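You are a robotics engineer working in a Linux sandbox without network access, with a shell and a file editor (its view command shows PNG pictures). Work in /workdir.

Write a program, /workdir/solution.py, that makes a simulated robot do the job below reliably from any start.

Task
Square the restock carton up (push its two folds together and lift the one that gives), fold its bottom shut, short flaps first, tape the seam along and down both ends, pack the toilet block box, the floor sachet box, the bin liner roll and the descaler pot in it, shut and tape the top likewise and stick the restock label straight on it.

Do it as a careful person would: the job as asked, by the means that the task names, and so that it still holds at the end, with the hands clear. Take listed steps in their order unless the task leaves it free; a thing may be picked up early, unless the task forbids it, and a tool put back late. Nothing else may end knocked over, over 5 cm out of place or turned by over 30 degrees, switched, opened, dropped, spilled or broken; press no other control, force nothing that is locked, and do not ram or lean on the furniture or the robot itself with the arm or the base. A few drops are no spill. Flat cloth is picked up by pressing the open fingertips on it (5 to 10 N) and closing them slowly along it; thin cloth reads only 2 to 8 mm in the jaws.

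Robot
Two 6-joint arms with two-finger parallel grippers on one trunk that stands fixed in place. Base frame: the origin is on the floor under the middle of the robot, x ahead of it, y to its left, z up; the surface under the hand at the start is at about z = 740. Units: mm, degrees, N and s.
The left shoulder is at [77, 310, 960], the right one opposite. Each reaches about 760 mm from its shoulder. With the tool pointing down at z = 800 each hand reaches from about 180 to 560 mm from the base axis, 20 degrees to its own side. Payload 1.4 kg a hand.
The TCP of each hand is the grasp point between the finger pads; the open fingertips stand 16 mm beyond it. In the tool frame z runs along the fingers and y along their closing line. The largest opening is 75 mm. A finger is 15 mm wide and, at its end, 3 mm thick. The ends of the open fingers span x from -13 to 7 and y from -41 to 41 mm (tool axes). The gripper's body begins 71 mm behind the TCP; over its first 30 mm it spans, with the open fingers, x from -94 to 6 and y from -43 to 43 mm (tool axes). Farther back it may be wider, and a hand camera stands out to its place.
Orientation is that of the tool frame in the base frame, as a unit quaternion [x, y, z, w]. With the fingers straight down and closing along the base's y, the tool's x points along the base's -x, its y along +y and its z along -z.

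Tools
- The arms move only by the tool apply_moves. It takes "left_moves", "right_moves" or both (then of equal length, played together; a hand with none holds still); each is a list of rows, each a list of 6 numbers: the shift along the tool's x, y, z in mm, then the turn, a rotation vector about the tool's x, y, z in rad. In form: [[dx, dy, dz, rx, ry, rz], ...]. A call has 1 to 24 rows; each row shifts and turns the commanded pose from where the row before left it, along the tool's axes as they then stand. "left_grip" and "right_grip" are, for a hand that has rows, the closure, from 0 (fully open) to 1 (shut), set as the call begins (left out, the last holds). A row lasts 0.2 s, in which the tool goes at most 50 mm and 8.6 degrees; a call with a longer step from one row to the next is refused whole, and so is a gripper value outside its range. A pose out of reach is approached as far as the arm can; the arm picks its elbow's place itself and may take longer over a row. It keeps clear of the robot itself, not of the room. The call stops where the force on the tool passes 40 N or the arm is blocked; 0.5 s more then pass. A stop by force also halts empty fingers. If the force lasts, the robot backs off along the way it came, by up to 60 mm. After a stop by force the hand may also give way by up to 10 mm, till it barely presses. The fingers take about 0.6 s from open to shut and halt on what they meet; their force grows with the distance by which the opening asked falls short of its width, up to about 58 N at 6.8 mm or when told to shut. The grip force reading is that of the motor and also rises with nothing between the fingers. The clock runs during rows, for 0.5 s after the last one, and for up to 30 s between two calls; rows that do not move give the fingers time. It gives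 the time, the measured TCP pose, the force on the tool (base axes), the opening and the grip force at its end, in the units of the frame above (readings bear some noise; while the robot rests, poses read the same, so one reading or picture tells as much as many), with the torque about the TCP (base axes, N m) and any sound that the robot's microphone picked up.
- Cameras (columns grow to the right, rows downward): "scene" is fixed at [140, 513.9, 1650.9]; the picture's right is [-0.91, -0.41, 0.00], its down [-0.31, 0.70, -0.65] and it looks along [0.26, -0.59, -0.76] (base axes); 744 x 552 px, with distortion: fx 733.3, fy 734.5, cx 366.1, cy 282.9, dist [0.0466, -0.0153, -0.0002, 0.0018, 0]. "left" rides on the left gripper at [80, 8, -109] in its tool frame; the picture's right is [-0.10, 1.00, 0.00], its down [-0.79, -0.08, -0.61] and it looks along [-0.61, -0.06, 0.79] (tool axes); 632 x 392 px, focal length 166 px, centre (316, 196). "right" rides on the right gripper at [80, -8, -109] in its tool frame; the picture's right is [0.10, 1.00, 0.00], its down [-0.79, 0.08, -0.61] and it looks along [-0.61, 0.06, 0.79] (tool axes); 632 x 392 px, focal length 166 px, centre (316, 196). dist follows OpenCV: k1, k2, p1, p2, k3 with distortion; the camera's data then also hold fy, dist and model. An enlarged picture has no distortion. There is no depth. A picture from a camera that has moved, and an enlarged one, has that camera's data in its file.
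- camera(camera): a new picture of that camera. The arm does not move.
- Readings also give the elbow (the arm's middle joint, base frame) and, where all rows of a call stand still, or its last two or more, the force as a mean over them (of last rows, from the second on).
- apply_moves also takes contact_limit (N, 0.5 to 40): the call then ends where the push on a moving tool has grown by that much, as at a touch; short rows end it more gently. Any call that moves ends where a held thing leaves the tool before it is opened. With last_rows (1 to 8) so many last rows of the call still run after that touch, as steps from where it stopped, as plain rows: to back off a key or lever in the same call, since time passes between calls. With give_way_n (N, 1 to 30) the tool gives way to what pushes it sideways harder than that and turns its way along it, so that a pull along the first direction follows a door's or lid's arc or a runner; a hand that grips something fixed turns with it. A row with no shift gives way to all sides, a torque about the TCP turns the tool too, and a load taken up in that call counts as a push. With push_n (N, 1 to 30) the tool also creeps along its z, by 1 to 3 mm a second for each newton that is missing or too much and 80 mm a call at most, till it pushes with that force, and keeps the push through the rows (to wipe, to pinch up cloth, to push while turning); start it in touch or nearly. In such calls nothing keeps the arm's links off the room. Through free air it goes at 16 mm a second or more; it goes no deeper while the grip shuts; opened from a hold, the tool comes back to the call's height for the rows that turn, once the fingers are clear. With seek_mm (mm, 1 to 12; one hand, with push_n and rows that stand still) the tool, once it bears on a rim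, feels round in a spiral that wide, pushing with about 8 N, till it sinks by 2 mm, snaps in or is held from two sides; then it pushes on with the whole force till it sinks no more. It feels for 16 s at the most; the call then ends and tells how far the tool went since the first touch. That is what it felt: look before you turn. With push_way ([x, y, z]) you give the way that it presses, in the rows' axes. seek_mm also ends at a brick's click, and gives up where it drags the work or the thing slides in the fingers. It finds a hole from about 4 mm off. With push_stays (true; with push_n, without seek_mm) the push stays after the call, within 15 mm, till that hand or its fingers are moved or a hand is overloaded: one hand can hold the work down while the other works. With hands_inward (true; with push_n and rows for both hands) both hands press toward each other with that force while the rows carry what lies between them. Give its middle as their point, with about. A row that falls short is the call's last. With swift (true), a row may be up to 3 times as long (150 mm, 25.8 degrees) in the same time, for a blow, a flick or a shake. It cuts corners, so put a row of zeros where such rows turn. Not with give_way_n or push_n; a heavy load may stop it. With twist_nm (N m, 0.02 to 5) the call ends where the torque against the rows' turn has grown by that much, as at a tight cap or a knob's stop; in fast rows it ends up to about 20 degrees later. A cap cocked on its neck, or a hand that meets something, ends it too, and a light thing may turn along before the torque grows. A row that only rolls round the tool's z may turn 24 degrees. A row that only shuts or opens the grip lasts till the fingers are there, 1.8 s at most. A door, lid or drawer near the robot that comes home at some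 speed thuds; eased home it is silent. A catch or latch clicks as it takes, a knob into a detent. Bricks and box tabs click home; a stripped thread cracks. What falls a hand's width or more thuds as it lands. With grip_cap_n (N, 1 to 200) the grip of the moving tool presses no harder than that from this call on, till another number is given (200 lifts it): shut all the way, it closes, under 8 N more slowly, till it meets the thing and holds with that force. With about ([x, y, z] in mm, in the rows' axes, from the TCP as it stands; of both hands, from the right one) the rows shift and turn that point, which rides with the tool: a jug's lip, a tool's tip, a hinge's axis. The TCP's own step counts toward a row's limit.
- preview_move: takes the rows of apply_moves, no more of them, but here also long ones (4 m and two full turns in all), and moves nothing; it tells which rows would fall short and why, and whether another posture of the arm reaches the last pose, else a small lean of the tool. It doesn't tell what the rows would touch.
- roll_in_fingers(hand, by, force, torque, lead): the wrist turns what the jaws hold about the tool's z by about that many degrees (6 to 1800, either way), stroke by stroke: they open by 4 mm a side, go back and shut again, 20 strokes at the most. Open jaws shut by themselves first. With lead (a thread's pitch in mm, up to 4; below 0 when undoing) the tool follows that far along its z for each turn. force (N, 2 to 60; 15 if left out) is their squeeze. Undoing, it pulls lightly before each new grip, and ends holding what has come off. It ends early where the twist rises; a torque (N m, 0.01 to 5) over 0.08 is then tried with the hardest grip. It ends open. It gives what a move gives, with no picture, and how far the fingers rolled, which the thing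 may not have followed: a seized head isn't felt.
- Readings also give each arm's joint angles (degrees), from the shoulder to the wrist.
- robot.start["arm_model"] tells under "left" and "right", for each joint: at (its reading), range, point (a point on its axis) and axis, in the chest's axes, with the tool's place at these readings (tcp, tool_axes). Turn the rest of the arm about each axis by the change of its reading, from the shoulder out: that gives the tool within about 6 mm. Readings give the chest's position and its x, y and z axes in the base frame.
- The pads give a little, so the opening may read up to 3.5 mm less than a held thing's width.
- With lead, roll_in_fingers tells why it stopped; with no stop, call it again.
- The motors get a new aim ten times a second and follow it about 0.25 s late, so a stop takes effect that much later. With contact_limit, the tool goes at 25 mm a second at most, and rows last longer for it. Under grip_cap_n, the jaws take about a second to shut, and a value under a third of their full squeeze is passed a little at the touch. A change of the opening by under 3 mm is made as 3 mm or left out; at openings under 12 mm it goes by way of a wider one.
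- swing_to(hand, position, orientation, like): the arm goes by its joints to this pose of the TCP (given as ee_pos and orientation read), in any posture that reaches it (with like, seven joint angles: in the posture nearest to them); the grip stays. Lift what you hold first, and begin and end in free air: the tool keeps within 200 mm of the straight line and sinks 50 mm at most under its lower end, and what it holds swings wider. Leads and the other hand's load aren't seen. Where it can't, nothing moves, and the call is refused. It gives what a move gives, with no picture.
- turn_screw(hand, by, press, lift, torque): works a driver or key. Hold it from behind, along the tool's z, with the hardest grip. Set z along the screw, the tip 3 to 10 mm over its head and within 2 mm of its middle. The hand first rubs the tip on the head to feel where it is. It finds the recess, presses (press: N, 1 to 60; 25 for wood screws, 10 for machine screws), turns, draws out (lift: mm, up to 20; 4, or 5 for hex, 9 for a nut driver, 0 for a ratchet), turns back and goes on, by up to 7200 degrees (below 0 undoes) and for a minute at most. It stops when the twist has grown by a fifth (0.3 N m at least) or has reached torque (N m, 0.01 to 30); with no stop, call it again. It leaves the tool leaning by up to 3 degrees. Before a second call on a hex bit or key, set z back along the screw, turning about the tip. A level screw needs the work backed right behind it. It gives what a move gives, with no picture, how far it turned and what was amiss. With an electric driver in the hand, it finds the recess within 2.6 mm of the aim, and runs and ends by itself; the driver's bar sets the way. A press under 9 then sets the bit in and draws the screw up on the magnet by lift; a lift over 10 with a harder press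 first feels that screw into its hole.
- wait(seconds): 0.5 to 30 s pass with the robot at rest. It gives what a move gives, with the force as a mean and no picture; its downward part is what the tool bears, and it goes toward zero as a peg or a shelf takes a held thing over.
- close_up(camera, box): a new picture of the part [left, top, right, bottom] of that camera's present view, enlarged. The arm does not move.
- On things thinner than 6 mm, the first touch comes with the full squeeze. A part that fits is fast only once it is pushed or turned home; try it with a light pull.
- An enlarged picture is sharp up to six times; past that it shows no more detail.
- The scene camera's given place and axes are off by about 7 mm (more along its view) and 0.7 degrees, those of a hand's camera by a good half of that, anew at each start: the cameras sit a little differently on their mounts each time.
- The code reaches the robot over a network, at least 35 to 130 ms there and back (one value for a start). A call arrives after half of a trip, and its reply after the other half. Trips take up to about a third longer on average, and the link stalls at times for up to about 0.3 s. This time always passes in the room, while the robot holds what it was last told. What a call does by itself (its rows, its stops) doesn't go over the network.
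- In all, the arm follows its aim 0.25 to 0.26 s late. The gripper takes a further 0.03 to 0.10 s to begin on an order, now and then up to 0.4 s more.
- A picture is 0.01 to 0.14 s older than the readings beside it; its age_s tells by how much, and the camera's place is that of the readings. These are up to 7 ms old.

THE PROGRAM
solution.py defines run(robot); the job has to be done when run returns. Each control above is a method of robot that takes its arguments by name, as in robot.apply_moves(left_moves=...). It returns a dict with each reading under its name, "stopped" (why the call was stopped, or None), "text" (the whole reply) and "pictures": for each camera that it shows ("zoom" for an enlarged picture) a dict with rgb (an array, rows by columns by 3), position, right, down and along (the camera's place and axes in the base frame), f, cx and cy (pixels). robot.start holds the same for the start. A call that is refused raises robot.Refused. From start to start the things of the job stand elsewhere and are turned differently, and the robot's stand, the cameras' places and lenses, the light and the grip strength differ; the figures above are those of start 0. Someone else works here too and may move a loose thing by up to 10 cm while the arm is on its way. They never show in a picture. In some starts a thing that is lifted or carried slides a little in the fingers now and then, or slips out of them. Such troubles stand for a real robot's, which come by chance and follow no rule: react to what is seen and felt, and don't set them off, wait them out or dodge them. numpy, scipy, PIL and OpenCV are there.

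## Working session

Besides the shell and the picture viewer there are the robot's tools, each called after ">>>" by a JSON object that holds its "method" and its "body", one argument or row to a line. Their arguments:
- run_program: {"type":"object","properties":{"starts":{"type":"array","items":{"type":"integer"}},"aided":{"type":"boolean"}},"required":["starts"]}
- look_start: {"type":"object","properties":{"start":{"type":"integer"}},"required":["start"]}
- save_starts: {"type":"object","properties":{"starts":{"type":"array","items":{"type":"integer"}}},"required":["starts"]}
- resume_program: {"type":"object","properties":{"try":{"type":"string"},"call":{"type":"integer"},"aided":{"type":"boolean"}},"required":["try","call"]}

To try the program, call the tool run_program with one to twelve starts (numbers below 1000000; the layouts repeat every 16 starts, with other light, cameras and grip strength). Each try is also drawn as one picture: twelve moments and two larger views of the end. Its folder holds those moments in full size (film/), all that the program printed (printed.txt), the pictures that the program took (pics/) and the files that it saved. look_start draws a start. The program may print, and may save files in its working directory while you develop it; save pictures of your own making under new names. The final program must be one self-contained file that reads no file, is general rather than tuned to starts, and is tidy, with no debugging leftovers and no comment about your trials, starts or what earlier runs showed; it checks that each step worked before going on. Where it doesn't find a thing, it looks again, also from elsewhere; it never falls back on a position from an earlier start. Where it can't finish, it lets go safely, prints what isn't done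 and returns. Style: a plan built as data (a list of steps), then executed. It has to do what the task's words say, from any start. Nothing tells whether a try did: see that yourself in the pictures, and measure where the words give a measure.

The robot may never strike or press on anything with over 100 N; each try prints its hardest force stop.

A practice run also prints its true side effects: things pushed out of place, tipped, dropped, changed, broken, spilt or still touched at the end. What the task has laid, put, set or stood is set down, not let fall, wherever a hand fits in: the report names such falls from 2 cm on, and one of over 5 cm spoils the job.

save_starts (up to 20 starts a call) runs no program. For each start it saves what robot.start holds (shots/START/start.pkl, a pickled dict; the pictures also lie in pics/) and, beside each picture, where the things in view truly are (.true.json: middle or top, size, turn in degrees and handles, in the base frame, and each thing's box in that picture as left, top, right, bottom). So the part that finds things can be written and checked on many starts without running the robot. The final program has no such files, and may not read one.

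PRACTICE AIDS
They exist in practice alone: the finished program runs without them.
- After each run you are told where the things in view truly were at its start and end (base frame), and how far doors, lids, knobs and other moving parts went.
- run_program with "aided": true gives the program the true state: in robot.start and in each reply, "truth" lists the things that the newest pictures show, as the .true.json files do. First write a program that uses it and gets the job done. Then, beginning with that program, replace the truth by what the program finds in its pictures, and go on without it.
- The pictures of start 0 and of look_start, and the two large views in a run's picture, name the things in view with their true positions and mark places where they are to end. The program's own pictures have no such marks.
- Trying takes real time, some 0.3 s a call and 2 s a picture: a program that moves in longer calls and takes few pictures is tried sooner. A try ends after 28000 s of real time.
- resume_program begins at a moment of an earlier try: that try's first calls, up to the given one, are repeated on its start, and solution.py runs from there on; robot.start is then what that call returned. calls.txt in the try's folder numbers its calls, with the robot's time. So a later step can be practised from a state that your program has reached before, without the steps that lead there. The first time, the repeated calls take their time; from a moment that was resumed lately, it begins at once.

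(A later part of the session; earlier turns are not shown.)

```bash
cd /workdir && cat sight.py && cat carton.py
```

```text
from core import *
from functools import cached_property
# ---------------------------------------------------------------- pictures and self-calibration

ARM_DOUBT = np.r_[[3.0] * 6, [4] * 3, 3, 2.5, 5, [0.006] * 3]   # joint zeros, fingertips, camera mount
VIEW_DOUBT = np.r_[[0.4] * 3, [0.0025] * 3]                     # play in the joints
DEV = 1
LABEL_HEIGHT = TABLE + 75
MIDWAY = np.array([0.0, 15, 116, 49, 90, 0])                    # a posture in the middle of an arm's space
SURVEY = np.array([(-5, 15, 75, 70, 122, -100), (-25, -5, 82, 74, 115, -100), (-23, -5, 70, 70, 55, -30),
                   (-6, -30, 93, 56, 67, -61), (-15, -40, 138, 42, 43, -77), (-7, -44, 158, -10, 74, -60),
                   (52, -21, 159, 20, 131, -96), (28, 8, 128, 16, 110, -106), (24, 24, 91, 58, 97, -99),
                   (21, 20, 49, 72, 87, 43), (17, -12, 107, 15, 74, 94), (6, 1, 152, 7, 26, 106)], float)


class View:
    """A picture from a hand's camera. It follows the arm's calibration."""

    def __init__(self, picture, arm, arms):
        self.arm, self.read, self.rgb, self.f = arm, arm.read, picture['rgb'], picture['f']
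        self.middle = np.array([picture['cx'], picture['cy']]) - 0.5
        given = pose(np.array(picture['position']), axes(picture['along'], picture['right']))
        self.mount = np.linalg.inv(arm.tool(arm.read, true=False)) @ given
        self.open = self.past(arms)

    @property
    def T(self):
        return self.arm.tool(self.read + self.arm.offset) @ self.arm.lens @ self.mount

    def past(self, arms):
        """Mask of the pixels that no part of the robot covers."""
        height, width = self.rgb.shape[:2]
        rays = unit(self.rays(np.dstack(np.meshgrid(np.arange(2, width, 4), np.arange(2, height, 4)))))
        covered = np.zeros(rays.shape[:2], bool)
        for arm in arms:
            centres, radii = arm.spheres(arm.q, arm.hand())
            centres, radii = place(np.linalg.inv(self.T), centres), radii + (4 if arm is self.arm else 20)
            far = np.linalg.norm(centres, axis=1)
            ahead = far > radii + 25
            covered |= (rays @ centres[ahead].T > np.sqrt(far[ahead] ** 2 - radii[ahead] ** 2)).any(-1)
        covered = ndimage.binary_dilation(covered, iterations=2)
        return cv2.resize(np.uint8(~covered), (width, height), interpolation=cv2.INTER_NEAREST)

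    def rays(self, pixels):
        return np.concatenate([(pixels - self.middle) / self.f, np.ones_like(pixels[..., :1])], -1)

    def pixels(self, points, frame=np.eye(4)):
        """Where points, given in one frame or in each of many, show in the picture."""
        lens = np.array([[self.f, 0, self.middle[0]], [0, self.f, self.middle[1]], [0, 0, 1]])
        P = np.float32(lens @ np.linalg.inv(self.T)[:3] @ frame)
        rays = np.float32(points) @ np.swapaxes(P[..., :3], -1, -2) + P[..., None, :, 3]
        return (rays[..., :2] / rays[..., 2:].clip(1e-3)).clip(-999, 9999)

    @cached_property
    def colours(self):
        """For each pixel, the number of the likeliest colour."""
        tint = tints(cv2.GaussianBlur(self.rgb, (3, 3), 0.7)) - np.float32(self.arm.tint)
        odd = [(((tint - c[:3]) / c[3:]) ** 2).sum(-1) for c in np.float32(list(COLOURS.values()))]
        return np.uint8(np.argmin(odd + [np.full_like(odd[0], 14)], axis=0))

    @cached_property
    def edges(self):
        """For each pixel, the cosine and sine of twice the angle across an edge, scaled by how marked that is."""
        logs = cv2.GaussianBlur(np.log(self.rgb + np.float32(12)), (0, 0), 0.6)
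        x, y = (cv2.Sobel(logs, -1, *way, scale=0.125) for way in ((1, 0), (0, 1)))
        strength = (x * x + y * y).sum(-1, keepdims=True)
        around = cv2.GaussianBlur(strength, (0, 0), 1.5)[..., None]
        return np.dstack([(x * x - y * y).sum(-1), (2 * x * y).sum(-1)]) / (0.4 * strength + around + 0.0015)

    def grain(self, blur):
        return cv2.GaussianBlur(self.edges, (0, 0), blur + 0.3) * np.hypot(1, blur / 1.2)

    def drape(self, surface, *layers):
        """Layers of this picture as they lie on a grid of points."""
        where = self.pixels(surface)
        return [cv2.remap(layer, where, None, cv2.INTER_LINEAR) for layer in layers]


def surfaces():
    """Grids of points near which print can be expected: just over the table, and on a slope behind it."""
    x, y = np.mgrid[860:200:-1.2, 480:-560:-1.2]
    yield np.dstack([x, y, 0 * x + TABLE + 35])
    rise, turn = np.mgrid[380:0:-1.2, 40:-110:-0.1]
    yield level(turn) * (690 + 0.48 * rise[..., None]) + UP * (TABLE + 0.88 * rise[..., None])


def features(view, surface):
    """Pixels, rough places and descriptors of the marks that a view shows when draped over a surface."""
    grey, known = view.drape(surface, cv2.cvtColor(view.rgb, cv2.COLOR_RGB2GRAY), view.open)
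    keys, looks = cv2.SIFT_create(1200, contrastThreshold=0.02).detectAndCompute(grey, cv2.erode(known, np.ones((9, 9))))
    if len(keys) < 8:
        return np.zeros((0, 2)), np.zeros((0, 3)), np.zeros((0, 128))
    cells = np.array([key.pt[::-1] for key in keys]).T
    places = np.stack([ndimage.map_coordinates(surface[..., k], cells, order=1) for k in range(3)], -1)
    return view.pixels(places), places, np.sqrt(looks / looks.sum(1, keepdims=True))


def matches(one, other):
    """Pairs of features that look alike and agree, plane by plane, with a homography."""
    if not len(one[0]) or not len(other[0]):
        return
    alike = one[2] @ other[2].T * (spatial.distance.cdist(one[1], other[1]) < 160)
    second, first = -np.sort(-alike, axis=1)[:, 1::-1].T
    b = alike.argmax(1)
    a = np.flatnonzero((1 - first < 0.52 * (1 - second)) & (alike.argmax(0)[b] == np.arange(len(b))))
    while len(a) >= 7:
        agree = cv2.findHomography(one[0][a], other[0][b[a]], cv2.RANSAC, 2.0)[1].ravel() > 0
        if agree.sum() < 7:
            break
        yield from zip(a[agree], b[a[agree]])
        a = a[~agree]


def sightings(views):
    """For each sighting of a mark that three views or more show: view, mark and pixel; and the marks' rough places."""
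    found, pairs = [], []
    for surface in surfaces():
        batch = [features(view, surface) for view in views]
        firsts = sum(len(f[0]) for f in found) + np.cumsum([0] + [len(f[0]) for f in batch])
        pairs += [(firsts[i] + a, firsts[k] + b) for i in range(len(views)) for k in range(i)
                  for a, b in matches(batch[i], batch[k])]
        found += batch
    if len(pairs) < 300:
        raise Failed('too few marks are in view to calibrate the arms')
    pixels, places = (np.concatenate([f[k] for f in found]) for k in (0, 1))
    seen_in = np.concatenate([np.full(len(f[0]), k % len(views)) for k, f in enumerate(found)])
    links = sparse.coo_matrix((np.ones(len(pairs)), np.transpose(pairs)), (len(pixels),) * 2)
    marks = sparse.csgraph.connected_components(links, directed=False)[1]
    kept = np.bincount(marks)[marks] >= 3
    _, first, marks = np.unique(marks[kept], return_index=True, return_inverse=True)
    return seen_in[kept], marks, pixels[kept], places[kept][first]


def calibrate(arms, views):
    """Find each arm's joint zeros, shoulder place and camera mount, so that all views agree on where the
    marks in them lie (bundle adjustment). Returns the median miss in pixels."""
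    seen_in, marks, pixels, places = sightings(views)
    owner = np.array([arms.index(view.arm) for view in views])
    reads, mounts, middles, focals = (np.array([getattr(view, name) for view in views])
                                      for name in ('read', 'mount', 'middle', 'f'))

    def base(arm, errors):
        return errors[..., 6:9] + (arm.tool(MIDWAY, False) - arm.tool(MIDWAY + errors[..., :6], False))[..., :3, 3]

    def cameras(own):
        errors = own[:, :15] * ARM_DOUBT
        tools = np.array([shifted(arm.tool(reads + errors[:, :6], False), base(arm, errors)) for arm in arms])
        T = tools[owner, np.arange(len(views))] @ motion(errors[:, 9:]) @ mounts @ motion(own[:, 15:] * VIEW_DOUBT)
        return np.linalg.inv(T)[seen_in]

    def misses(T, moved):
        local = (T[:, :3, :3] @ (places + 500 * moved)[marks, :, None])[..., 0] + T[:, :3, 3]
        return middles[seen_in] + focals[seen_in, None] * local[:, :2] / local[:, 2:].clip(30) - pixels

    of_view = np.c_[15 * owner[:, None] + np.arange(15), 30 + np.arange(6 * len(views)).reshape(-1, 6)]
    of_mark = 30 + 6 * len(views) + np.arange(places.size).reshape(-1, 3)
    columns = np.repeat(np.c_[of_view[seen_in], of_mark[marks]], 2, axis=0)
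    x = np.zeros(of_mark.max() + 1)
    for scale in np.r_[np.geomspace(40, 0.7, 10), [0.7] * 6]:
        own, moved = x[of_view], x[of_mark]
        T = cameras(own)
        miss = misses(T, moved)
        nudged = [misses(cameras(own + e), moved) for e in 1e-4 * np.eye(21)] + [misses(T, moved + e) for e in 1e-4 * np.eye(3)]
        weight = 1 / np.sqrt(scale ** 2 + (miss ** 2).sum(1, keepdims=True))
        slopes = np.stack([(n - miss) * weight / 1e-4 for n in nudged], -1)
        J = sparse.csr_matrix((slopes.ravel(), columns.ravel(), np.arange(len(columns) + 1) * 24), (len(columns), len(x)))
        order = np.arange(len(x))[::-1]
        normal = (J.T @ J + sparse.identity(len(x))).tocsc()[order][:, order]
        x -= sparse.linalg.spsolve(normal, (J.T @ (miss * weight).ravel() + x * (np.arange(len(x)) < of_mark.min()))[order], permc_spec='NATURAL')[order]
    heights = (places + 500 * x[of_mark])[:, 2]
    trials = LABEL_HEIGHT + np.arange(-22, 22, 0.25)
    label = trials[np.exp(-(heights[:, None] - trials) ** 2 / 3).sum(0).argmax()]
    if DEV: print(len(places),label-815,np.round(np.sort(np.exp(-(heights[:, None] - trials[::12]) ** 2 / 3).sum(0))[-4:]),x[30:of_mark.min()].reshape(-1,6).std(0).round(2),end=' ')
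    for arm, errors in zip(arms, x[:30].reshape(2, 15) * ARM_DOUBT):
        arm.offset, arm.base, arm.lens = errors[:6], base(arm, errors) + UP * (LABEL_HEIGHT - label), motion(errors[9:])
    return np.median(np.linalg.norm(miss, axis=1))


# ---------------------------------------------------------------- finding things

COLOURS = {  # log of red/green, blue/green and brightness, less the table's; then their spreads
    'table': (0, 0, 0, 0.02, 0.05, 0.3), 'card': (0.06, -0.01, -0.3, 0.03, 0.06, 0.45),
    'white': (-0.15, 0.29, 0.3, 0.07, 0.12, 0.3), 'dark': (-0.13, 0.26, -0.9, 0.1, 0.15, 0.35),
    'blue': (-0.45, 0.9, -0.3, 0.25, 0.3, 0.5), 'green': (-0.7, -0.1, -0.3, 0.25, 0.2, 0.5),
    'yellow': (0.06, -1.2, -0.3, 0.07, 0.4, 0.4), 'red': (0.87, 0.15, -0.5, 0.2, 0.15, 0.4),
    'orange': (0.26, -0.42, -0.35, 0.07, 0.15, 0.4)}


def tints(rgb):
    return np.log(rgb + np.float32(6)) @ np.float32([[1, 0, 1 / 3], [-1, -1, 1 / 3], [0, 1, 1 / 3]])


def table_tint(views):
    """The table's colour as one camera renders it."""
    x, y = np.mgrid[300:660:8.0, -500:300:8.0]
    layers = [view.drape(np.dstack([x, y, 0 * x + TABLE]), view.rgb, view.open) for view in views]
    seen = tints(np.concatenate([rgb[known > 0] for rgb, known in layers]))
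    seen = seen[(np.abs(seen - np.median(seen, 0)) < (0.1, 0.08, 0.5)).all(1)]
    return np.median(seen[seen[:, 0] - seen[:, 2] / 8 < np.percentile(seen[:, 0] - seen[:, 2] / 8, 60)], 0)


def rectangle(x0, x1, y0, y1, z):
    return np.array([(x0, y0, z), (x1, y0, z), (x1, y1, z), (x0, y1, z), (x0, y0, z)], float)


def circle(x, y, radius, z):
    return np.array([x, y, z]) + radius * level(np.arange(0, 361, 20))


def filled(outline):
    """Points spread over the inside of a closed outline."""
    rim = dotted(outline, np.linalg.norm(np.diff(outline, axis=0), axis=1).sum() / 14)[0]
    middle = outline[1:].mean(0)
    return middle + np.r_[0.88 * (rim - middle), 0.5 * (rim[::2] - middle)]


def dotted(line, apart):
    """Points along a line of straight pieces, and its direction at each."""
    counts = np.maximum(np.linalg.norm(np.diff(line, axis=0), axis=1) / apart, 1).round().astype(int)
    points = [np.linspace(a, b, 2 * n + 1)[1::2] for a, b, n in zip(line, line[1:], counts)]
    return np.concatenate(points), np.repeat(unit(np.diff(line, axis=0)), counts, axis=0)


def hidden(eye, points, blocks):
    """Which points lie behind a block, seen from the eye."""
    behind = np.zeros(len(points), bool)
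    for centre, R, half in blocks:
        start, way = (eye - centre) @ R, (points - eye) @ R + 1e-9
        walls = np.array([(side * (half - 0.6) - start) / way for side in (-1, 1)])
        enter, leave = walls.min(0).max(1), walls.max(0).min(1)
        behind |= (enter < leave) & (enter < 1) & (leave > 0)
    return behind


class Model:
    """What a thing looks like, in its own frame: lines that show as edges, coloured points, and blocks that hide."""

    def __init__(self, lines, paint, blocks=()):
        self.radius = np.linalg.norm(np.concatenate(lines)[:, :2], axis=1).max()
        self.edges, self.ways = map(np.concatenate, zip(*[dotted(line, self.radius / 9) for line in lines]))
        self.spots = np.concatenate([points for _, points in paint])
        self.colours = np.concatenate([[list(COLOURS).index(colour)] * len(points) for colour, points in paint])
        self.blocks = blocks

    def agreement(self, poses, views, blur, others, most):
        """For each pose, the shares of the colours and of the edges that the views bear out."""
        middle, sums = poses[len(poses) // 2], np.zeros((2, 2, len(poses)))
        random = np.random.default_rng(0)
        for view in views:
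            eye = view.T[:3, 3]
            far = np.linalg.norm(eye - middle[:3, 3])
            for kind, points in enumerate((self.spots, self.edges)):
                covered = hidden(place(np.linalg.inv(middle), eye), points, self.blocks) | hidden(eye, place(middle, points), others)
                picks = random.permutation(np.flatnonzero(~covered))[:most]
                if not len(picks):
                    continue
                where = view.pixels(points[picks], poses)
                known = cv2.remap(view.open, where, None, cv2.INTER_NEAREST)
                if kind:
                    x, y = np.moveaxis(view.pixels(points[picks] + self.ways[picks], poses) - where, -1, 0)
                    grain = cv2.remap(view.grain(blur * view.f / far), where, None, cv2.INTER_LINEAR)
                    match = ((y * y - x * x) * grain[..., 0] - 2 * x * y * grain[..., 1]) / (x * x + y * y + 1e-3)
                else:
                    match = cv2.remap(view.colours, where, None, cv2.INTER_NEAREST) == self.colours[picks]
                weight = min(view.f / far, 1.5) * unit(eye - middle[:3, 3])[2]
                sums[kind] += weight * np.array([(match * known).sum(1), 0.8 * known.sum(1) + 0.2 * len(picks) / len(views)]) / len(picks)
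        return 0.8 * sums[:, 0] / sums[:, 1].clip(1e-6)

    def fit(self, views, guess, reach, swing, others=()):
        """The pose within `reach` mm and `swing` degrees of the guess that best fits the views, and its shares."""
        def around(T, mm, steps, turns):
            x, y, turn = grid(*[np.arange(-n, n + 1) * mm for n in (*steps, turns)])
            return pose(T[:3, 3] + np.c_[x, y, 0 * x], spin(UP, np.degrees(turn / self.radius)) @ T[:3, :3])

        def scores(poses, mm, most):
            parts = [poses[k::len(poses) // 20000 + 1] for k in range(len(poses) // 20000 + 1)]
            shares = [self.agreement(part, views, 0.55 * mm, others, most) for part in parts]
            return np.concatenate(parts), np.concatenate(shares, axis=1)

        first = np.clip(self.radius / 5, 8, 16)
        steps = np.ceil(np.broadcast_to(reach, 2) / first)
        poses, shares = scores(around(guess, first, steps, np.ceil(np.radians(swing) * self.radius / first)), first, 24)
        total, found = shares.sum(0), []
        for _ in range(3):
            T = poses[total.argmax()]
            total[np.abs(place(poses, self.edges[::9]) - place(T, self.edges[::9])).max((1, 2)) < 2.5 * first] = -1
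            for mm in np.geomspace(first / 2, 0.4, 5):
                near, shares = scores(around(T, mm, (2, 2), 2 if swing else 0), mm, 300)
                T, best = near[shares.sum(0).argmax()], shares[:, shares.sum(0).argmax()]
            found.append((T, best))
        return max(found, key=lambda pair: pair[1].sum())


class Sight(Rig):
    """The robot with its hand cameras."""

    def snap(self, arm, box=(0, 0, 632, 392)):
        reply = self.take(self.robot.close_up(camera=arm.name, box=[int(side) for side in box]))
        return View(reply['pictures']['zoom'], arm, self.arms)

    def survey(self):
        """Picture the table from many postures, high over it, and calibrate the arms by these views."""
        views = []
        for q in SURVEY:
            tracks = {arm: arm.tool(np.linspace(arm.joints(arm.aim)[0], q, 13)[1:]) for arm in self.arms}
            self.move(tracks, width=dict.fromkeys(self.arms, 0), mm=45, deg=8)
            self.take(self.robot.wait(seconds=0.5))
            views += [self.snap(arm) for arm in self.arms]
        return views
from sight import *
from typing import NamedTuple
# ---------------------------------------------------------------- the carton
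LONG, WIDE, FLAP, BOARD, TOP = 240.0, 170.0, 85.0, 4.0, 53.0
INSIDE = -44.0
RIM = (46.5, 46.5, 51.0, 51.0)      # creases of the flaps, from the middle of the walls


def carton(T, upper=(0, 0, 0, 0), lower=(0, 0, 0, 0)):
    """The squared carton as blocks. T lies in its middle, x along the seam, z toward the `upper` flaps,
    whose angles (0 straight, 90 shut) are given in the order +x, -x, +y, -y."""
    blocks = []
    for k, out in enumerate(level(np.array([0, 180, 90, -90]))):
        middle, length = (out * LONG / 2, WIDE) if k < 2 else (out * WIDE / 2, LONG)
        blocks.append(block(T @ pose(middle, axes(UP, out)), (BOARD, length + BOARD, 2 * RIM[k])))
        for way, angle in ((UP, upper[k]), (-UP, lower[k])):
            along = cos(angle) * way - sin(angle) * out
            frame = pose(middle + way * RIM[k], axes(along, cos(angle) * out + sin(angle) * way))
            blocks.append(block(T @ frame, (BOARD, length - 6, FLAP), UP * FLAP / 2))
    return blocks
FLOOR = block(pose([500, 0, TABLE - 500]), (3000, 3000, 1000))
def easel(x,y=-270,yaw=0):
    return block(pose([x,y,TABLE],spin(UP,yaw)@spin([0,1,0],25)),(100,430,300),[50,0,150])
GUN = np.array([(0, 0, c, 12) for c in (-17, 0, 17)] + [(-12, 22, c, 7) for c in (-20, 20)]
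               + [(a, b, c, 14) for a, b in ((-25, 8), (-50, 14)) for c in (-15, 15)]
               + [(-105 + 25 * cos(t), 59 + 25 * sin(t), 0, 33) for t in range(0, 360, 60)]
               + [(a, 33.5, 0, 18) for a in (-175, -200, -225, -255, -280)], float)
HANDLE = np.array([-235, 33.5, 0])
def grasp(a, tau, flip):
    return pose([a, HANDLE[1], 0], axes([sin(tau), 0, -cos(tau)], [-flip, 0, 0]))
def gun_pose(box, x, z, gam, cant=0):
    x, z, gam = np.asarray(x, float), np.asarray(z) + TOP, np.asarray(gam, float)
    R = spin(UP, cant) @ spin([0, 1, 0], gam) @ np.array([[1, 0, 0], [0, 0, 1.], [0, -1, 0]])
    return box @ pose(np.stack([x, 0 * gam, z], -1), R)


class Good(NamedTuple):
    size: tuple
    slot: tuple         # its place in the carton
    turns: tuple        # the ways in which it may lie there


GOODS = {'toilet block box': Good((100, 52, 40), (50, -36), (0, 180)),
         'floor sachet box': Good((85, 48, 36), (-58, -38), (-14, 0, 14, 166, 180, 194)),
         'bin liner roll': Good((120, 44, 36), (42, 26), (0, 180)),
         'descaler pot': Good((52, 52, 41), (-62, 27), tuple(range(0, 360, 20)))}


def packet(size, colour):
    """A printed box with a coloured stripe along one side of its top."""
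    x, y, z = np.array(size) / 2
    sides = np.array([[(a, b, z), (a, b, -z)] for a in (-x, x) for b in (-y, y)])
    return Model([rectangle(-x, x, -y, y, z), rectangle(-x, x, y - 15, y, z), rectangle(-x, x, -y, y, -z), *sides],
                 [(colour, filled(rectangle(-x, x, y - 15, y, z))), ('white', filled(rectangle(-x, x, -y, y - 15, z)))],
                 [block(np.eye(4), size)])


def slanted(outline):
    return outline @ spin([1, 0, 0], 54).T


FOLD_A, FOLD_B, FOLD_C = 120.0, -120.0, -290.0      # along the flat carton: left fold, hinge under it, right fold
LABEL, FEEDER = rectangle(-45.5, 45.5, -57, 57, 0), rectangle(-59, 59, -33, 85, -1)
LEAFLET = slanted(rectangle(-210, 210, -164, 164, 0))
MODELS = {
    'toilet block box': packet(GOODS['toilet block box'].size, 'blue'),
    'floor sachet box': packet(GOODS['floor sachet box'].size, 'green'),
    'bin liner roll': Model([rectangle(-59, 59, -22, 22, 0), *[np.array([(x, -14, 13), (x, 0, 18), (x, 14, 13)]) for x in (-30, 30)]],
                            [('yellow', filled(rectangle(-30, 30, -18, 18, 10))),
                             *[('dark', filled(rectangle(x, x + 28, -18, 18, 10))[::2]) for x in (-60, 32)]]),
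    'descaler pot': Model([circle(0, 0, 26, 20.5)], [('red', filled(circle(0, 0, 26, 20.5))), ('red', filled(circle(0, 0, 26, 17)))]),
    'label': Model([LABEL, FEEDER[1:]], [('white', filled(LABEL)), ('dark', dotted(FEEDER[1:] * 0.92, 16)[0])]),
    'tape gun': Model([circle(-105, 59, 54, 24), circle(-105, 59, 37, 26), rectangle(-295, -175, 22.5, 44.5, 16), circle(0, 0, 12, 27)],
                      [('red', filled(circle(-105, 59, 37, 26))), ('orange', circle(-105, 59, 46, 24)),
                       ('red', filled(rectangle(-295, -175, 22.5, 44.5, 16))), ('dark', circle(0, 0, 6, 27)[::3])]),
    'flat carton': Model([rectangle(FOLD_C, -53, -136, 136, 10), rectangle(-47, FOLD_A, -131.5, 131.5, 8)],
                         [('card', filled(rectangle(FOLD_C, FOLD_A, -134, 134, 8))),
                          ('table', dotted(rectangle(FOLD_C - 18, FOLD_A + 18, -152, 152, 0), 70)[0])]),
    'table': Model([rectangle(-325, 325, -600, 600, 0)], [('table', dotted(rectangle(-300, 300, -570, 570, 0), 90)[0])]),
    'leaflet': Model([LEAFLET], [('white', dotted(LEAFLET * 0.95, 50)[0]), ('table', dotted(LEAFLET[:2] - [0, 25, 0], 50)[0])])}
```

```bash
cd /workdir && cat job.py
```

```text
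from carton import *



class Job(Sight):
    def room(self, but=None):
        return [FLOOR, *self.things.values(), *[block(T, GOODS[name].size) for name, T in self.goods.items() if name != but]]

    def shape(self, T=None, upper=None):
        return carton(self.box if T is None else T, self.upper if upper is None else upper, self.lower)

    def best(self, arm, tracks, obstacles, hand, what, bonus=0):
        score = arm.rate(tracks, [[TRUNK, *self.room(), *more] for more in obstacles], hand)
        k = np.argmax(np.where(score > 0, score + bonus, score))
        self.note(what, arm.name, len(tracks), 'score', score[k], 'room', arm.joints(tracks[k])[1].min().round(), 'z', tracks[k, 0, :3, 2].round(2), 'x', tracks[k, 0, :3, 0].round(2))
        if score[k] <= 0:
            raise Failed(f'the {arm.name} hand cannot reach to {what}')
        return tracks[k]

    def stroke(self, arm, points, obstacles, hand, what, liking=0):
        track, score = arm.stroke(points, [[TRUNK, *self.room(), *more] for more in obstacles], hand, liking)
        self.note(what, arm.name, 'score', score, *[f'{n} {track[k, :3, i].round(2)}' for k in (0, -1) for n, i in (('z', 2), ('x', 0))])
        if score <= 0:
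            raise Failed(f'the {arm.name} hand cannot reach to {what}')
        return track

    def turn_over(self, goal, height):
        """Clamp the carton between the hands by its end walls, give it a quarter turn and set it down."""
        left, right, start = self.left, self.right, self.box
        seam = start[:3, 0]
        swing = wrap(goal[2] - heading(seam))
        part = np.r_[0, 0, 0, np.linspace(0, 1, 7), 1, 1]
        lift = max(start[2, 3], height) + 35
        heights = np.r_[start[2, 3], start[2, 3], start[2, 3] + 20, np.linspace(lift, lift - 25, 7), height - 2, height]
        spots = start[:2, 3] + part[:, None] * (goal[:2] - start[:2, 3])
        turns = spin(UP, swing * part) @ spin(seam, 90 * part)
        boxes = pose(np.c_[spots, heights], turns @ start[:3, :3])
        shapes = [self.shape(T) for T in boxes]
        inward = -boxes[:, :3, 0]
        reach = -inward * np.r_[LONG / 2 + 28, np.full(10, LONG / 2 + 5), LONG / 2 + 28][:, None]
        drives, pivots = place(boxes, [0, -30, 0]) + reach, place(boxes, [0, -58, 0]) - reach
        twist, first, last = grid(np.arange(0, 360, 15), np.arange(-40, 51, 10), np.arange(-40, 51, 10))
        across = (turns @ (spin(seam, twist) @ UP)[:, None, :, None])[..., 0]
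        lean = (first[:, None] + (last - first)[:, None] * part)[..., None]
        R = axes(cos(lean) * inward - sin(lean) * across, across)
        drive = self.best(left, pose(drives, R, TIP), shapes, left.hand(75, 30), 'turn the carton')
        pivot = self.best(right, pose(pivots, STANCES[:, None], TIP), shapes,
                          right.hand(0, 50), 'turn the carton', STANCES[:, :, 2] @ -inward[5] / 3)
        self.travel(left, drive[0], self.room() + shapes[0], 75)
        self.travel(right, pivot[0], self.room() + shapes[0], 0)
        self.move({left: drive[1], right: pivot[1]}, mm=8)
        self.move({left: drive[1], right: pivot[1]}, {left: 7 * inward[1], right: -7 * inward[1]})
        self.watch('clamped')
        self.move({left: drive[2:-2], right: pivot[2:-2]}, {left: 7 * inward[2:-2], right: -7 * inward[2:-2]}, mm=15, deg=4)
        self.watch('turned')
        self.move({left: drive[-2], right: pivot[-2]}, mm=10)
        self.move({left: drive[-2], right: pivot[-2]}, {left: NONE, right: NONE})
        self.move({left: drive[-1], right: pivot[-1]}, mm=10)
        self.box = boxes[-1]
        self.watch('set down')

    def stand_up(self, goal, height):
        """Tip the carton, which lies open toward the robot, upright by its upper long flap."""
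        arm, start = self.right, self.box
        edge = np.array([0, WIDE / 2 + 2, TABLE - height])
        here, there = pose(place(start, edge), start[:3, :3]), pose([*goal[:2], height], spin(UP, goal[2]))
        there = pose(place(there, edge), there[:3, :3] @ spin([1, 0, 0], -90))
        tip = 45
        angles = np.r_[0, 0, 15, 30, tip, tip, tip, tip, 60, 70, 80, 90]
        pivots = np.array([here] * 5 + [shifted(here, 22 * UP), shifted(there, 22 * UP)] + [there] * 5)
        boxes = pivots @ pose(NONE, spin([1, 0, 0], angles), edge)
        skew, flip = grid(np.arange(-45, 46, 15), [1, -1])
        loose = spin([-1, 0, 0], angles - angles.clip(tip, 70))
        jaws = loose @ (spin([0, 1, 0], skew) @ axes(-UP, flip[:, None] * [1, 0, 0]))[:, None]
        tracks = boxes @ pose([0, -WIDE / 2, RIM[3] + 62], jaws)
        tracks[:, 0] = tracks[:, 0] @ pose(-50 * UP)
        shapes = [carton(T, lower=self.lower) for T in boxes]
        track = self.best(arm, tracks, [s[:-2] for s in shapes], arm.hand(50), 'stand the carton up', -np.abs(skew) / 200)
        self.travel(arm, track[0], self.room() + self.shape(), 60)
        self.go(arm, track[1], mm=12)
        self.go(arm, track[2:5], mm=10)
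        self.watch('tipped')
        self.go(arm, arm.aim, width=0)
        self.watch('pinched')
        self.go(arm, track[5:8], mm=15, deg=4)
        self.watch('carried')
        self.go(arm, track[8:10], mm=10, deg=3)
        self.go(arm, arm.aim, width=50)
        self.watch('loose')
        self.go(arm, [*track[10:], shifted(track[-1], 50 * UP)], mm=10)
        self.box = boxes[-1]
        self.watch('free')

    def flap_point(self, k, angle, radius, along=0):
        """Where a fingertip lies on the outside of an upper flap, and the flap's outward normal."""
        out = level([0, 180, 90, -90][k])
        angle, radius = np.asarray(angle)[..., None], np.asarray(radius)[..., None]
        crease = out * (LONG, WIDE)[k // 2] / 2 + UP * RIM[k] + [along, 0, 0]
        normal = cos(angle) * out + sin(angle) * UP
        point = crease + radius * (cos(angle) * UP - sin(angle) * out) + 5 * normal
        return place(self.box, point), normal @ self.box[:3, :3].T

    def fold_short(self, most):
        angles = np.r_[-15, np.linspace(0, most, 10)]
        radii = np.interp(angles, [0, 90], [70, 64])
        shapes = [self.shape(upper=(max(a, 0) + 10, max(a, 0) + 10, *self.upper[2:])) for a in angles]
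        tracks, pushes = {}, {}
        for k, arm in enumerate(self.arms):
            beyond = block(self.box, (300, 300, 2000), [-arm.side * 130, 0, 0])
            points, normals = self.flap_point(k, angles, radii)
            others = [[self.left.body(T, 0)] for T in tracks[self.left]] if k else [[beyond]] * len(angles)
            tracks[arm] = self.stroke(arm, points, [s + o for s, o in zip(shapes, others)], arm.hand(0, 30), 'fold a short flap')
            pushes[arm] = -normals * np.interp(angles, [0, 15, 60, 100], [0, 3.5, 7, 5])[:, None]
        for arm in self.arms:
            self.travel(arm, tracks[arm][0], self.room() + self.shape(), 0)
        self.move({arm: track[1:] for arm, track in tracks.items()}, {arm: f[1:] for arm, f in pushes.items()}, mm=8)
        self.watch('short in')
        self.move({arm: shifted(arm.aim, 75 * UP + 10 * arm.side * self.box[:3, 0]) for arm in self.arms}, {arm: NONE for arm in self.arms}, mm=15)
        self.upper = (68, 68, 0, 0)
        self.watch('free')

    def flap_frame(self, k, angle):
        """Frame on the crease of an upper flap, in the carton's axes: z up the flap, x out of its outer face."""
        out = level([0, 180, 90, -90][k])
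        hinge = pose(out * (LONG, WIDE)[k // 2] / 2 + UP * RIM[k], axes(UP, out))
        return hinge @ pose(NONE, spin([0, -1, 0], angle))

    def pinch_track(self, k, angles, boxes, others):
        """Poses in which the left hand holds the end of a long flap at these angles; first and last stand back."""
        side = 1 if k == 2 else -1
        skew, flip = grid(np.arange(30, 91, 10), [1, -1])
        jaws = spin([side, 0, 0], skew) @ axes(-UP, flip[:, None] * [0, 1, 0])
        tracks = boxes @ self.flap_frame(k, np.array(angles)) @ pose([0, -100 * side, 64], jaws)[:, None]
        tracks[:, [0, -1]] = tracks[:, [0, -1]] @ pose(-60 * UP)
        shapes = [self.shape(T, (90, 90, *self.upper[2:])) for T in boxes]
        shapes = [shape[:3 * k + 1] + shape[3 * k + 2:] + more for shape, more in zip(shapes, others)]
        return self.best(self.left, tracks, shapes, self.left.hand(24, 20), 'bend a long flap')

    def fold_near(self, goal):
        """Hold both short flaps down with the right hand while the left bends the near flap over them
        and draws the carton round by it."""
        left, right, box = self.left, self.right, self.box
        head, = grid(np.arange(-20, 21, 5))
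        bar = pose(place(box, [56, -15, RIM[0] + 2]), leaning(heading(box[:3, 0]) + head, 39, 180), TIP)
        bar = self.best(right, shifted(bar[:, None], np.outer([50, 0], UP)), [self.shape(upper=(115, 115, 0, -60))] * 2,
                        right.hand(0, 20), 'hold the short flaps', -np.abs(head) / 20)
        boxes = np.array([box] * 6 + [between(box, goal, 0.5)] + [goal] * 3)
        track = self.pinch_track(2, [0, 0, 20, 38, 66, 38, 38, 38, 57, 57], boxes, [[right.body(bar[1], 0)]] * 4 + [[]] * 6)
        self.travel(left, track[0], self.room() + self.shape(), 50)
        self.travel(right, bar[0], self.room() + self.shape(), 0)
        self.go(left, track[1], mm=15)
        self.go(left, track[1], width=0)
        self.go(left, track[1], push=-7 * UP)
        self.go(right, bar[1], push=-3 * UP, mm=8)
        self.go(left, track[2:4], push=-6 * UP, mm=6, deg=3)
        self.go(right, shifted(bar[1] @ pose(-20 * UP), 80 * UP), push=NONE, mm=12)
        self.go(left, track[4], push=-5 * UP, mm=6, deg=3)
        self.watch('bent')
        self.go(left, track[5], push=NONE, mm=8, deg=4)
        self.watch('slack')
        self.go(left, track[6:8], mm=10, deg=3)
        self.box = goal
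        self.watch('turned')
        self.go(left, track[8], push=-5 * UP, mm=6, deg=3)
        self.upper = (88, 88, 55, 0)
        angles = np.r_[30, 45, 57, 70, 80, 90]
        points, normals = self.flap_point(2, angles, 64, -70)
        forces = -normals * np.array([0, 0, 3, 5, 6, 9])[:, None]
        shapes = [self.shape(upper=(90, 90, max(a, 55) + 8, 0)) + [left.body()] for a in angles]
        near = self.stroke(right, points, shapes, right.hand(0, 20), 'fold a long flap')
        self.travel(right, near[0], self.room() + self.shape(), 0)
        self.go(right, near[1:3], push=forces[1:3], mm=8)
        self.go(left, left.aim, push=NONE, width=30)
        self.go(left, track[9], mm=12)
        self.go(right, near[3:], push=forces[3:], mm=8)
        self.upper = (90, 90, 90, 0)
        self.watch('near shut')

    def fold_far(self):
        left, right = self.left, self.right
        track = self.pinch_track(3, [0, 0, 25, 50, 70, 50, 36, 36], np.array([self.box] * 8), [[right.body()]] * 8)
        self.travel(left, track[0], self.room() + self.shape(), 50)
        self.go(left, track[1], mm=15)
        self.go(left, track[1], width=0)
        self.go(left, track[2:5], push=np.outer([-5, -5, -5], UP), mm=6, deg=3)
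        self.watch('bent')
        self.go(left, track[5:7], push=NONE, mm=8, deg=4)
        self.go(left, left.aim, width=30)
        self.go(left, track[7], mm=12)
        self.upper = (90, 90, 90, 36)
        self.watch('free')

    def hold_flaps(self):
        """Shut the far flap with the open left hand, which then bears on both sides of the seam."""
        left, right, box = self.left, self.right, self.box
        angles = np.r_[10, 30, 45, 60, 75, 90]
        points, normals = self.flap_point(3, angles, 64, 85)
        tilt, flip = grid(np.arange(0, 61, 10), [0, 180])
        R = leaning(heading(box[:3, 0]) + 180, tilt, flip)
        tracks = pose(points + 22 * box[:3, 1] - 2 * normals, R[:, None], TIP)
        shapes = [self.shape(upper=(90, 90, 90, 90)) + [right.body()] for a in angles]
        track = self.best(left, tracks, shapes, left.hand(44, 25), 'hold the flaps')
        forces = -normals * np.array([0, 0, 2.5, 5, 6.5, 10])[:, None]
        self.travel(left, track[0], self.room() + self.shape(), 44)
        self.go(left, track[1:], push=forces[1:], mm=8)
        self.watch('far shut')
        self.move({left: left.aim, right: right.aim}, {left: -15 * UP, right: NONE})
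        self.go(right, shifted(right.aim, 40 * UP), mm=12)
        self.upper = (90, 90, 90, 90)
        self.watch('held')

    def take_gun(self, gun, a=-195, tau=12):
        right = self.right
        self.grip = grasp(a, tau, -1)
        turn = np.arange(12, 40, 3)
        tracks = gun @ pose([a, HANDLE[1], 0], spin(UP, turn), [a, HANDLE[1], 0]) @ self.grip
        tracks = np.stack([tracks @ pose(-60 * UP), tracks], 1)
        track = self.best(right, tracks, [self.shape()] * 2, right.hand(60, 30), 'take the tape gun', -turn / 14)
        body = place(gun, GUN[:, :3]), GUN[:, 3]
        self.travel(right, track[0], self.room() + self.shape() + [body], 70)
        self.go(right, track[1], mm=15)
        self.go(right, track[1], width=0)
        inside = np.linalg.inv(self.grip)
        right.held = np.c_[place(inside, GUN[:, :3]), GUN[:, 3]]
        right.weight, right.point = (4.2, place(inside, [-130, 45, 0])), place(inside, NONE)
        self.go(right, shifted(track[1], 60 * UP), mm=15)

    def roll(self, path, hold, cant=0):
        """Lead the gun's roller along rows of (x, z, lean, push along the seam, push down), while the left
        hand keeps the carton where it is."""
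        left, right, seam = self.left, self.right, self.box[:3, 0]
        x, z, lean, along, down = np.transpose(path)
        self.move({right: gun_pose(self.box, x, z, lean, cant) @ self.grip, left: [left.aim] * len(x)},
                  {right: np.outer(along, seam) - np.outer(down, UP), left: -np.outer(0.65 * along, seam) - hold * UP}, mm=7, deg=3)
        self.roller(path[-1])

    def tape(self):
        left, right, box = self.left, self.right, self.box
        self.travel(right, gun_pose(box, -160, -60, 80) @ self.grip, self.room() + self.shape())
        self.roll([(-134, -60, 80, 0, 0), (-133, -60, 80, 5, 0), (-133, -12, 80, 5, -0.7)], 15)
        self.roll([(-133, -4, 82, 1.5, -0.7), (-130, 6, 84, 1, -0.5), (-122, 11, 87, 0.7, 0), (-114, 11, 90, 0.5, 0.5)], 15)
        self.roll([(-114, 11, 90, 0, 7), (10, 11, 95, 0.5, 7)], 12)
        rest = [(10, 10, 95), (60, 10, 110), (112, 10, 128), (144, 0, 145), (134, -20, 155), (134, -62, 155), (140, -60, 115)]
        bodies = [right.body(gun_pose(box, *row) @ self.grip, berth=70) for row in rest]
        x, k = grid([20, 60, 95], np.flatnonzero(STANCES[:, 2, 2] < -0.5))
        spots = pose(place(box, np.c_[x, 0 * x - 55, 0 * x + TOP + 2]), STANCES[k], TIP)
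        hold = self.best(left, spots[:, None], [self.shape() + bodies], left.hand(0, 30), 'hold the carton', -x / 200)[0]
        self.go(left, left.aim, push=NONE)
        self.go(left, shifted(left.aim, 25 * UP + 10 * box[:3, 0]), mm=10)
        self.travel(left, shifted(hold, 25 * UP), self.room() + self.shape(), 0)
        self.go(left, hold, mm=8)
        self.go(left, hold, push=-8 * UP)
        self.roll([(114, 11, 128, 0.5, 7), (114, 11, 130, 0.5, 1)], 8)
        self.roll([(128, 11, 136, 0, 0.5), (143, 2, 145, 0, 0), (143, -18, 155, 0, 0)], 12, 3)
        self.roll([(136, -18, 155, 0, 0), (134, -18, 155, -4.5, 0), (134, -64, 155, -4.5, 0.5)], 15, 3)
        for lean in (130, 122, 114):
            self.roll([(max(136, 122 + 12 * cos(lean) + 28.6 * sin(lean)), -62, lean, -4.5, 0)], 15)
            if 'snap' in self.last['text']:
                break
        self.roll([(140, -60, lean, 0, 0), (160, -50, 125, 0, 0), (165, 35, 115, 0, 0)], 5)
        self.go(left, left.aim, push=NONE)
        self.go(left, shifted(left.aim, 40 * UP), mm=10)

    def park(self, arm):
        if arm.side * arm.tip[1] < 400 or arm.tip[2] < 950:
            self.travel(arm, pose([300, 450 * arm.side, 1000], leaning(20 * arm.side, 15, 0)), self.room() + self.shape())

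    def put_gun(self, gun):
        right = self.right
        down = gun @ self.grip
        self.travel(right, shifted(down, 40 * UP), self.room() + self.shape())
        self.go(right, shifted(down, UP), mm=8)
        right.held, right.weight, right.point = NOTHING, (0.0, NONE), TIP
        self.go(right, down)
        self.go(right, down, width=60)
        self.go(right, down @ pose(-70 * UP), mm=15)

    @staticmethod
    def grips(name):
        """Poses of the tool in the frame of a good in which the jaws take it by its sides, and how handy they are."""
        length, width, height = GOODS[name].size
        offsets, turns = (np.linspace(-1, 1, 5), [0, 180]) if length > width else ([0], np.arange(0, 360, 20))
        along, lean, turn = grid(np.multiply(offsets, 0.35 * (length - width)), np.arange(-48, 49, 8), turns)
        points = np.c_[along, 0 * along, 0 * along + height / 2 - 12]
        return pose(points, spin(UP, turn) @ leaning(0, lean, 0)), -np.abs(along) / 80 - np.abs(lean) / 300

    def on_table(self, arm, name, spots, grips):
        """Tracks that come down on a good at these spots in these grips, and their scores."""
        down = (spots[:, None] @ grips).reshape(-1, 4, 4)
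        tracks = np.stack([shifted(down, 60 * UP), down], 1)
        scores = arm.rate(tracks, [[TRUNK, *self.room(name), *self.shape()]] * 2, arm.hand(GOODS[name].size[1] + 22))
        return tracks.reshape(len(spots), -1, 2, 4, 4), scores.reshape(len(spots), -1)

    def in_carton(self, arm, name, grips):
        """Tracks that lower a good in these grips to its place in the carton, and their scores."""
        (_, width, height), (x, y), turns = GOODS[name]
        turn, cant, top = grid(turns, [0, 5, 10], [0, 20, 40])
        foot = [x, y, INSIDE] + np.outer(sin(cant) * width / 2, UP)
        spots = self.box @ pose(foot, spin([1, 0, 0], cant * np.sign(y)) @ spin(UP, turn), -UP * height / 2)
        down = spots[:, None] @ grips
        middle = self.box[:3, 3] - place(self.box, [x, y, 0])
        outward = np.cross(self.box[:3, 3] - [60, 300 * arm.side, self.box[2, 3]], UP)
        levels = (215, 0.5, 1), (165, 0.5, 0.6), (110, 0.3, 0.1), (55, 0.05, 0), (0, 0, 0)
        tracks = np.stack([pose(down[..., :3, 3] + rise * UP + inward * middle, spin(outward, part * top)[:, None] @ down[..., :3, :3])
                           for rise, inward, part in levels], 2)
        obstacles = [[TRUNK, *self.room(name), *self.shape(upper=(-9,) * 4)]] * len(levels)
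        scores = arm.rate(tracks.reshape(-1, len(levels), 4, 4), obstacles, arm.hand(width + 6)).reshape(len(spots), -1)
        best = (scores - cant[:, None] / 100 - top[:, None] / 400).argmax(0), np.arange(len(grips))
        return tracks[best], scores[best]

    def free_spots(self, name):
        """Poses in which a good could stand clear of all else, among the places where things have stood."""
        length, width, height = GOODS[name].size
        x, y, turn = grid(np.arange(280, 560, 45), np.arange(-140, 300, 45), np.arange(0, 180, 20) if length > width else [0])
        spots = pose(np.c_[x, y, 0 * x + TABLE + height / 2], spin(UP, turn))
        body = place(spots, np.outer([-0.5, 0, 0.5], [length - width, 0, 0]))
        clear = clearance(body, np.full(3, width / 2), self.room(name)[1:] + self.shape()) > 25
        return spots[clear & (spatial.Delaunay(self.ground).find_simplex(body[..., :2]) >= 0).all(1)]

    def packing(self, name, direct):
        """The best way to bring a good into the carton, or else to a spot from where that can be done."""
        grips, liking = self.grips(name)
        picks = {arm: [part[0] for part in self.on_table(arm, name, self.goods[name][None], grips)] for arm in self.arms}
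        drops = {arm: self.in_carton(arm, name, grips) for arm in self.arms}
        ways = [(-1, None)]
        for arm in self.arms:
            scores = np.minimum(picks[arm][1], drops[arm][1] + 0.15)
            k = np.argmax(scores + liking)
            ways.append((scores[k], (arm, grips[k], picks[arm][0][k], drops[arm][0][k], None)))
        spots = [] if direct else self.free_spots(name)
        if len(spots):
            onward = [np.minimum(self.on_table(arm, name, spots, grips[scores > 0.1])[1], scores[scores > 0.1] + 0.15).max(1)
                      for arm, (_, scores) in drops.items() if (scores > 0.1).any()]
            onward = np.max(onward, axis=0, initial=-1) + np.zeros(len(spots))
            spots, onward = spots[np.argsort(-onward)[:60]], np.sort(-onward)[:60, None] * -1
            for arm, (tracks, scores) in picks.items():
                ks = np.argsort(-scores - liking)[:20]
                puts, put_scores = self.on_table(arm, name, spots, grips[ks])
                first = np.minimum(put_scores, scores[ks])
                i, k = np.unravel_index(np.argmax(np.minimum(first, onward) + (first + onward) / 4 + liking[ks]), first.shape)
                ways.append((min(first[i, k], onward[i, 0]) - 0.05, (arm, grips[ks[k]], tracks[ks[k]], shifted(puts[i, k], UP), spots[i])))
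        return max(ways, key=lambda way: way[0])

    def carry(self, name, arm, grip, pick, drop, spot):
        """Take a good and set it down again, in the carton or on a spot."""
        length, width, height = GOODS[name].size
        self.park(self.other(arm))
        self.travel(arm, pick[0], self.room() + self.shape(), min(width + 22, 75))
        self.go(arm, pick[1], mm=12)
        self.go(arm, pick[1], width=0, grip_cap_n=25)
        self.watch('gripped', 400, self.goods[name][:3, 3])
        if abs(arm.width - width + 2) > 6:
            raise Failed(f'the {name} is not in the jaws')
        del self.goods[name]
        inside = np.linalg.inv(grip)
        corners = np.transpose(grid(np.linspace(-1, 1, 4) * (length - height) / 2, np.array([-1, 1]) * (width - height) / 2, [0]))
        arm.held, arm.weight = np.c_[place(inside, corners), np.full(8, height / 2)], (1.0, place(inside, NONE))
        self.go(arm, pick[0], mm=15)
        self.travel(arm, drop[0], self.room() + self.shape())
        self.go(arm, [*drop[1:-1], shifted(drop[-1], 25 * UP)], mm=18)
        self.go(arm, drop[-1], mm=9)
        arm.held, arm.weight = NOTHING, (0.0, NONE)
        self.watch('lowered')
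        self.go(arm, drop[-1], width=width + (7 if spot is None else 20), grip_cap_n=200)
        self.go(arm, drop[-2::-1], mm=18)
        if spot is not None:
            self.goods[name] = spot

    def pack(self):
        while self.goods:
            for direct in (True, False):
                ways = {name: self.packing(name, direct) for name in self.goods}
                name = max(ways, key=lambda name: ways[name][0])
                if ways[name][0] > 0.3:
                    break
            self.note(name, 'score', ways[name][0], ways[name][1][0].name, None if ways[name][1][-1] is None else ways[name][1][-1][:2, 3])
            if ways[name][0] <= 0:
                raise Failed(f'no hand can reach the {name}')
            self.carry(name, *ways[name][1])
            self.watch('packed')
```

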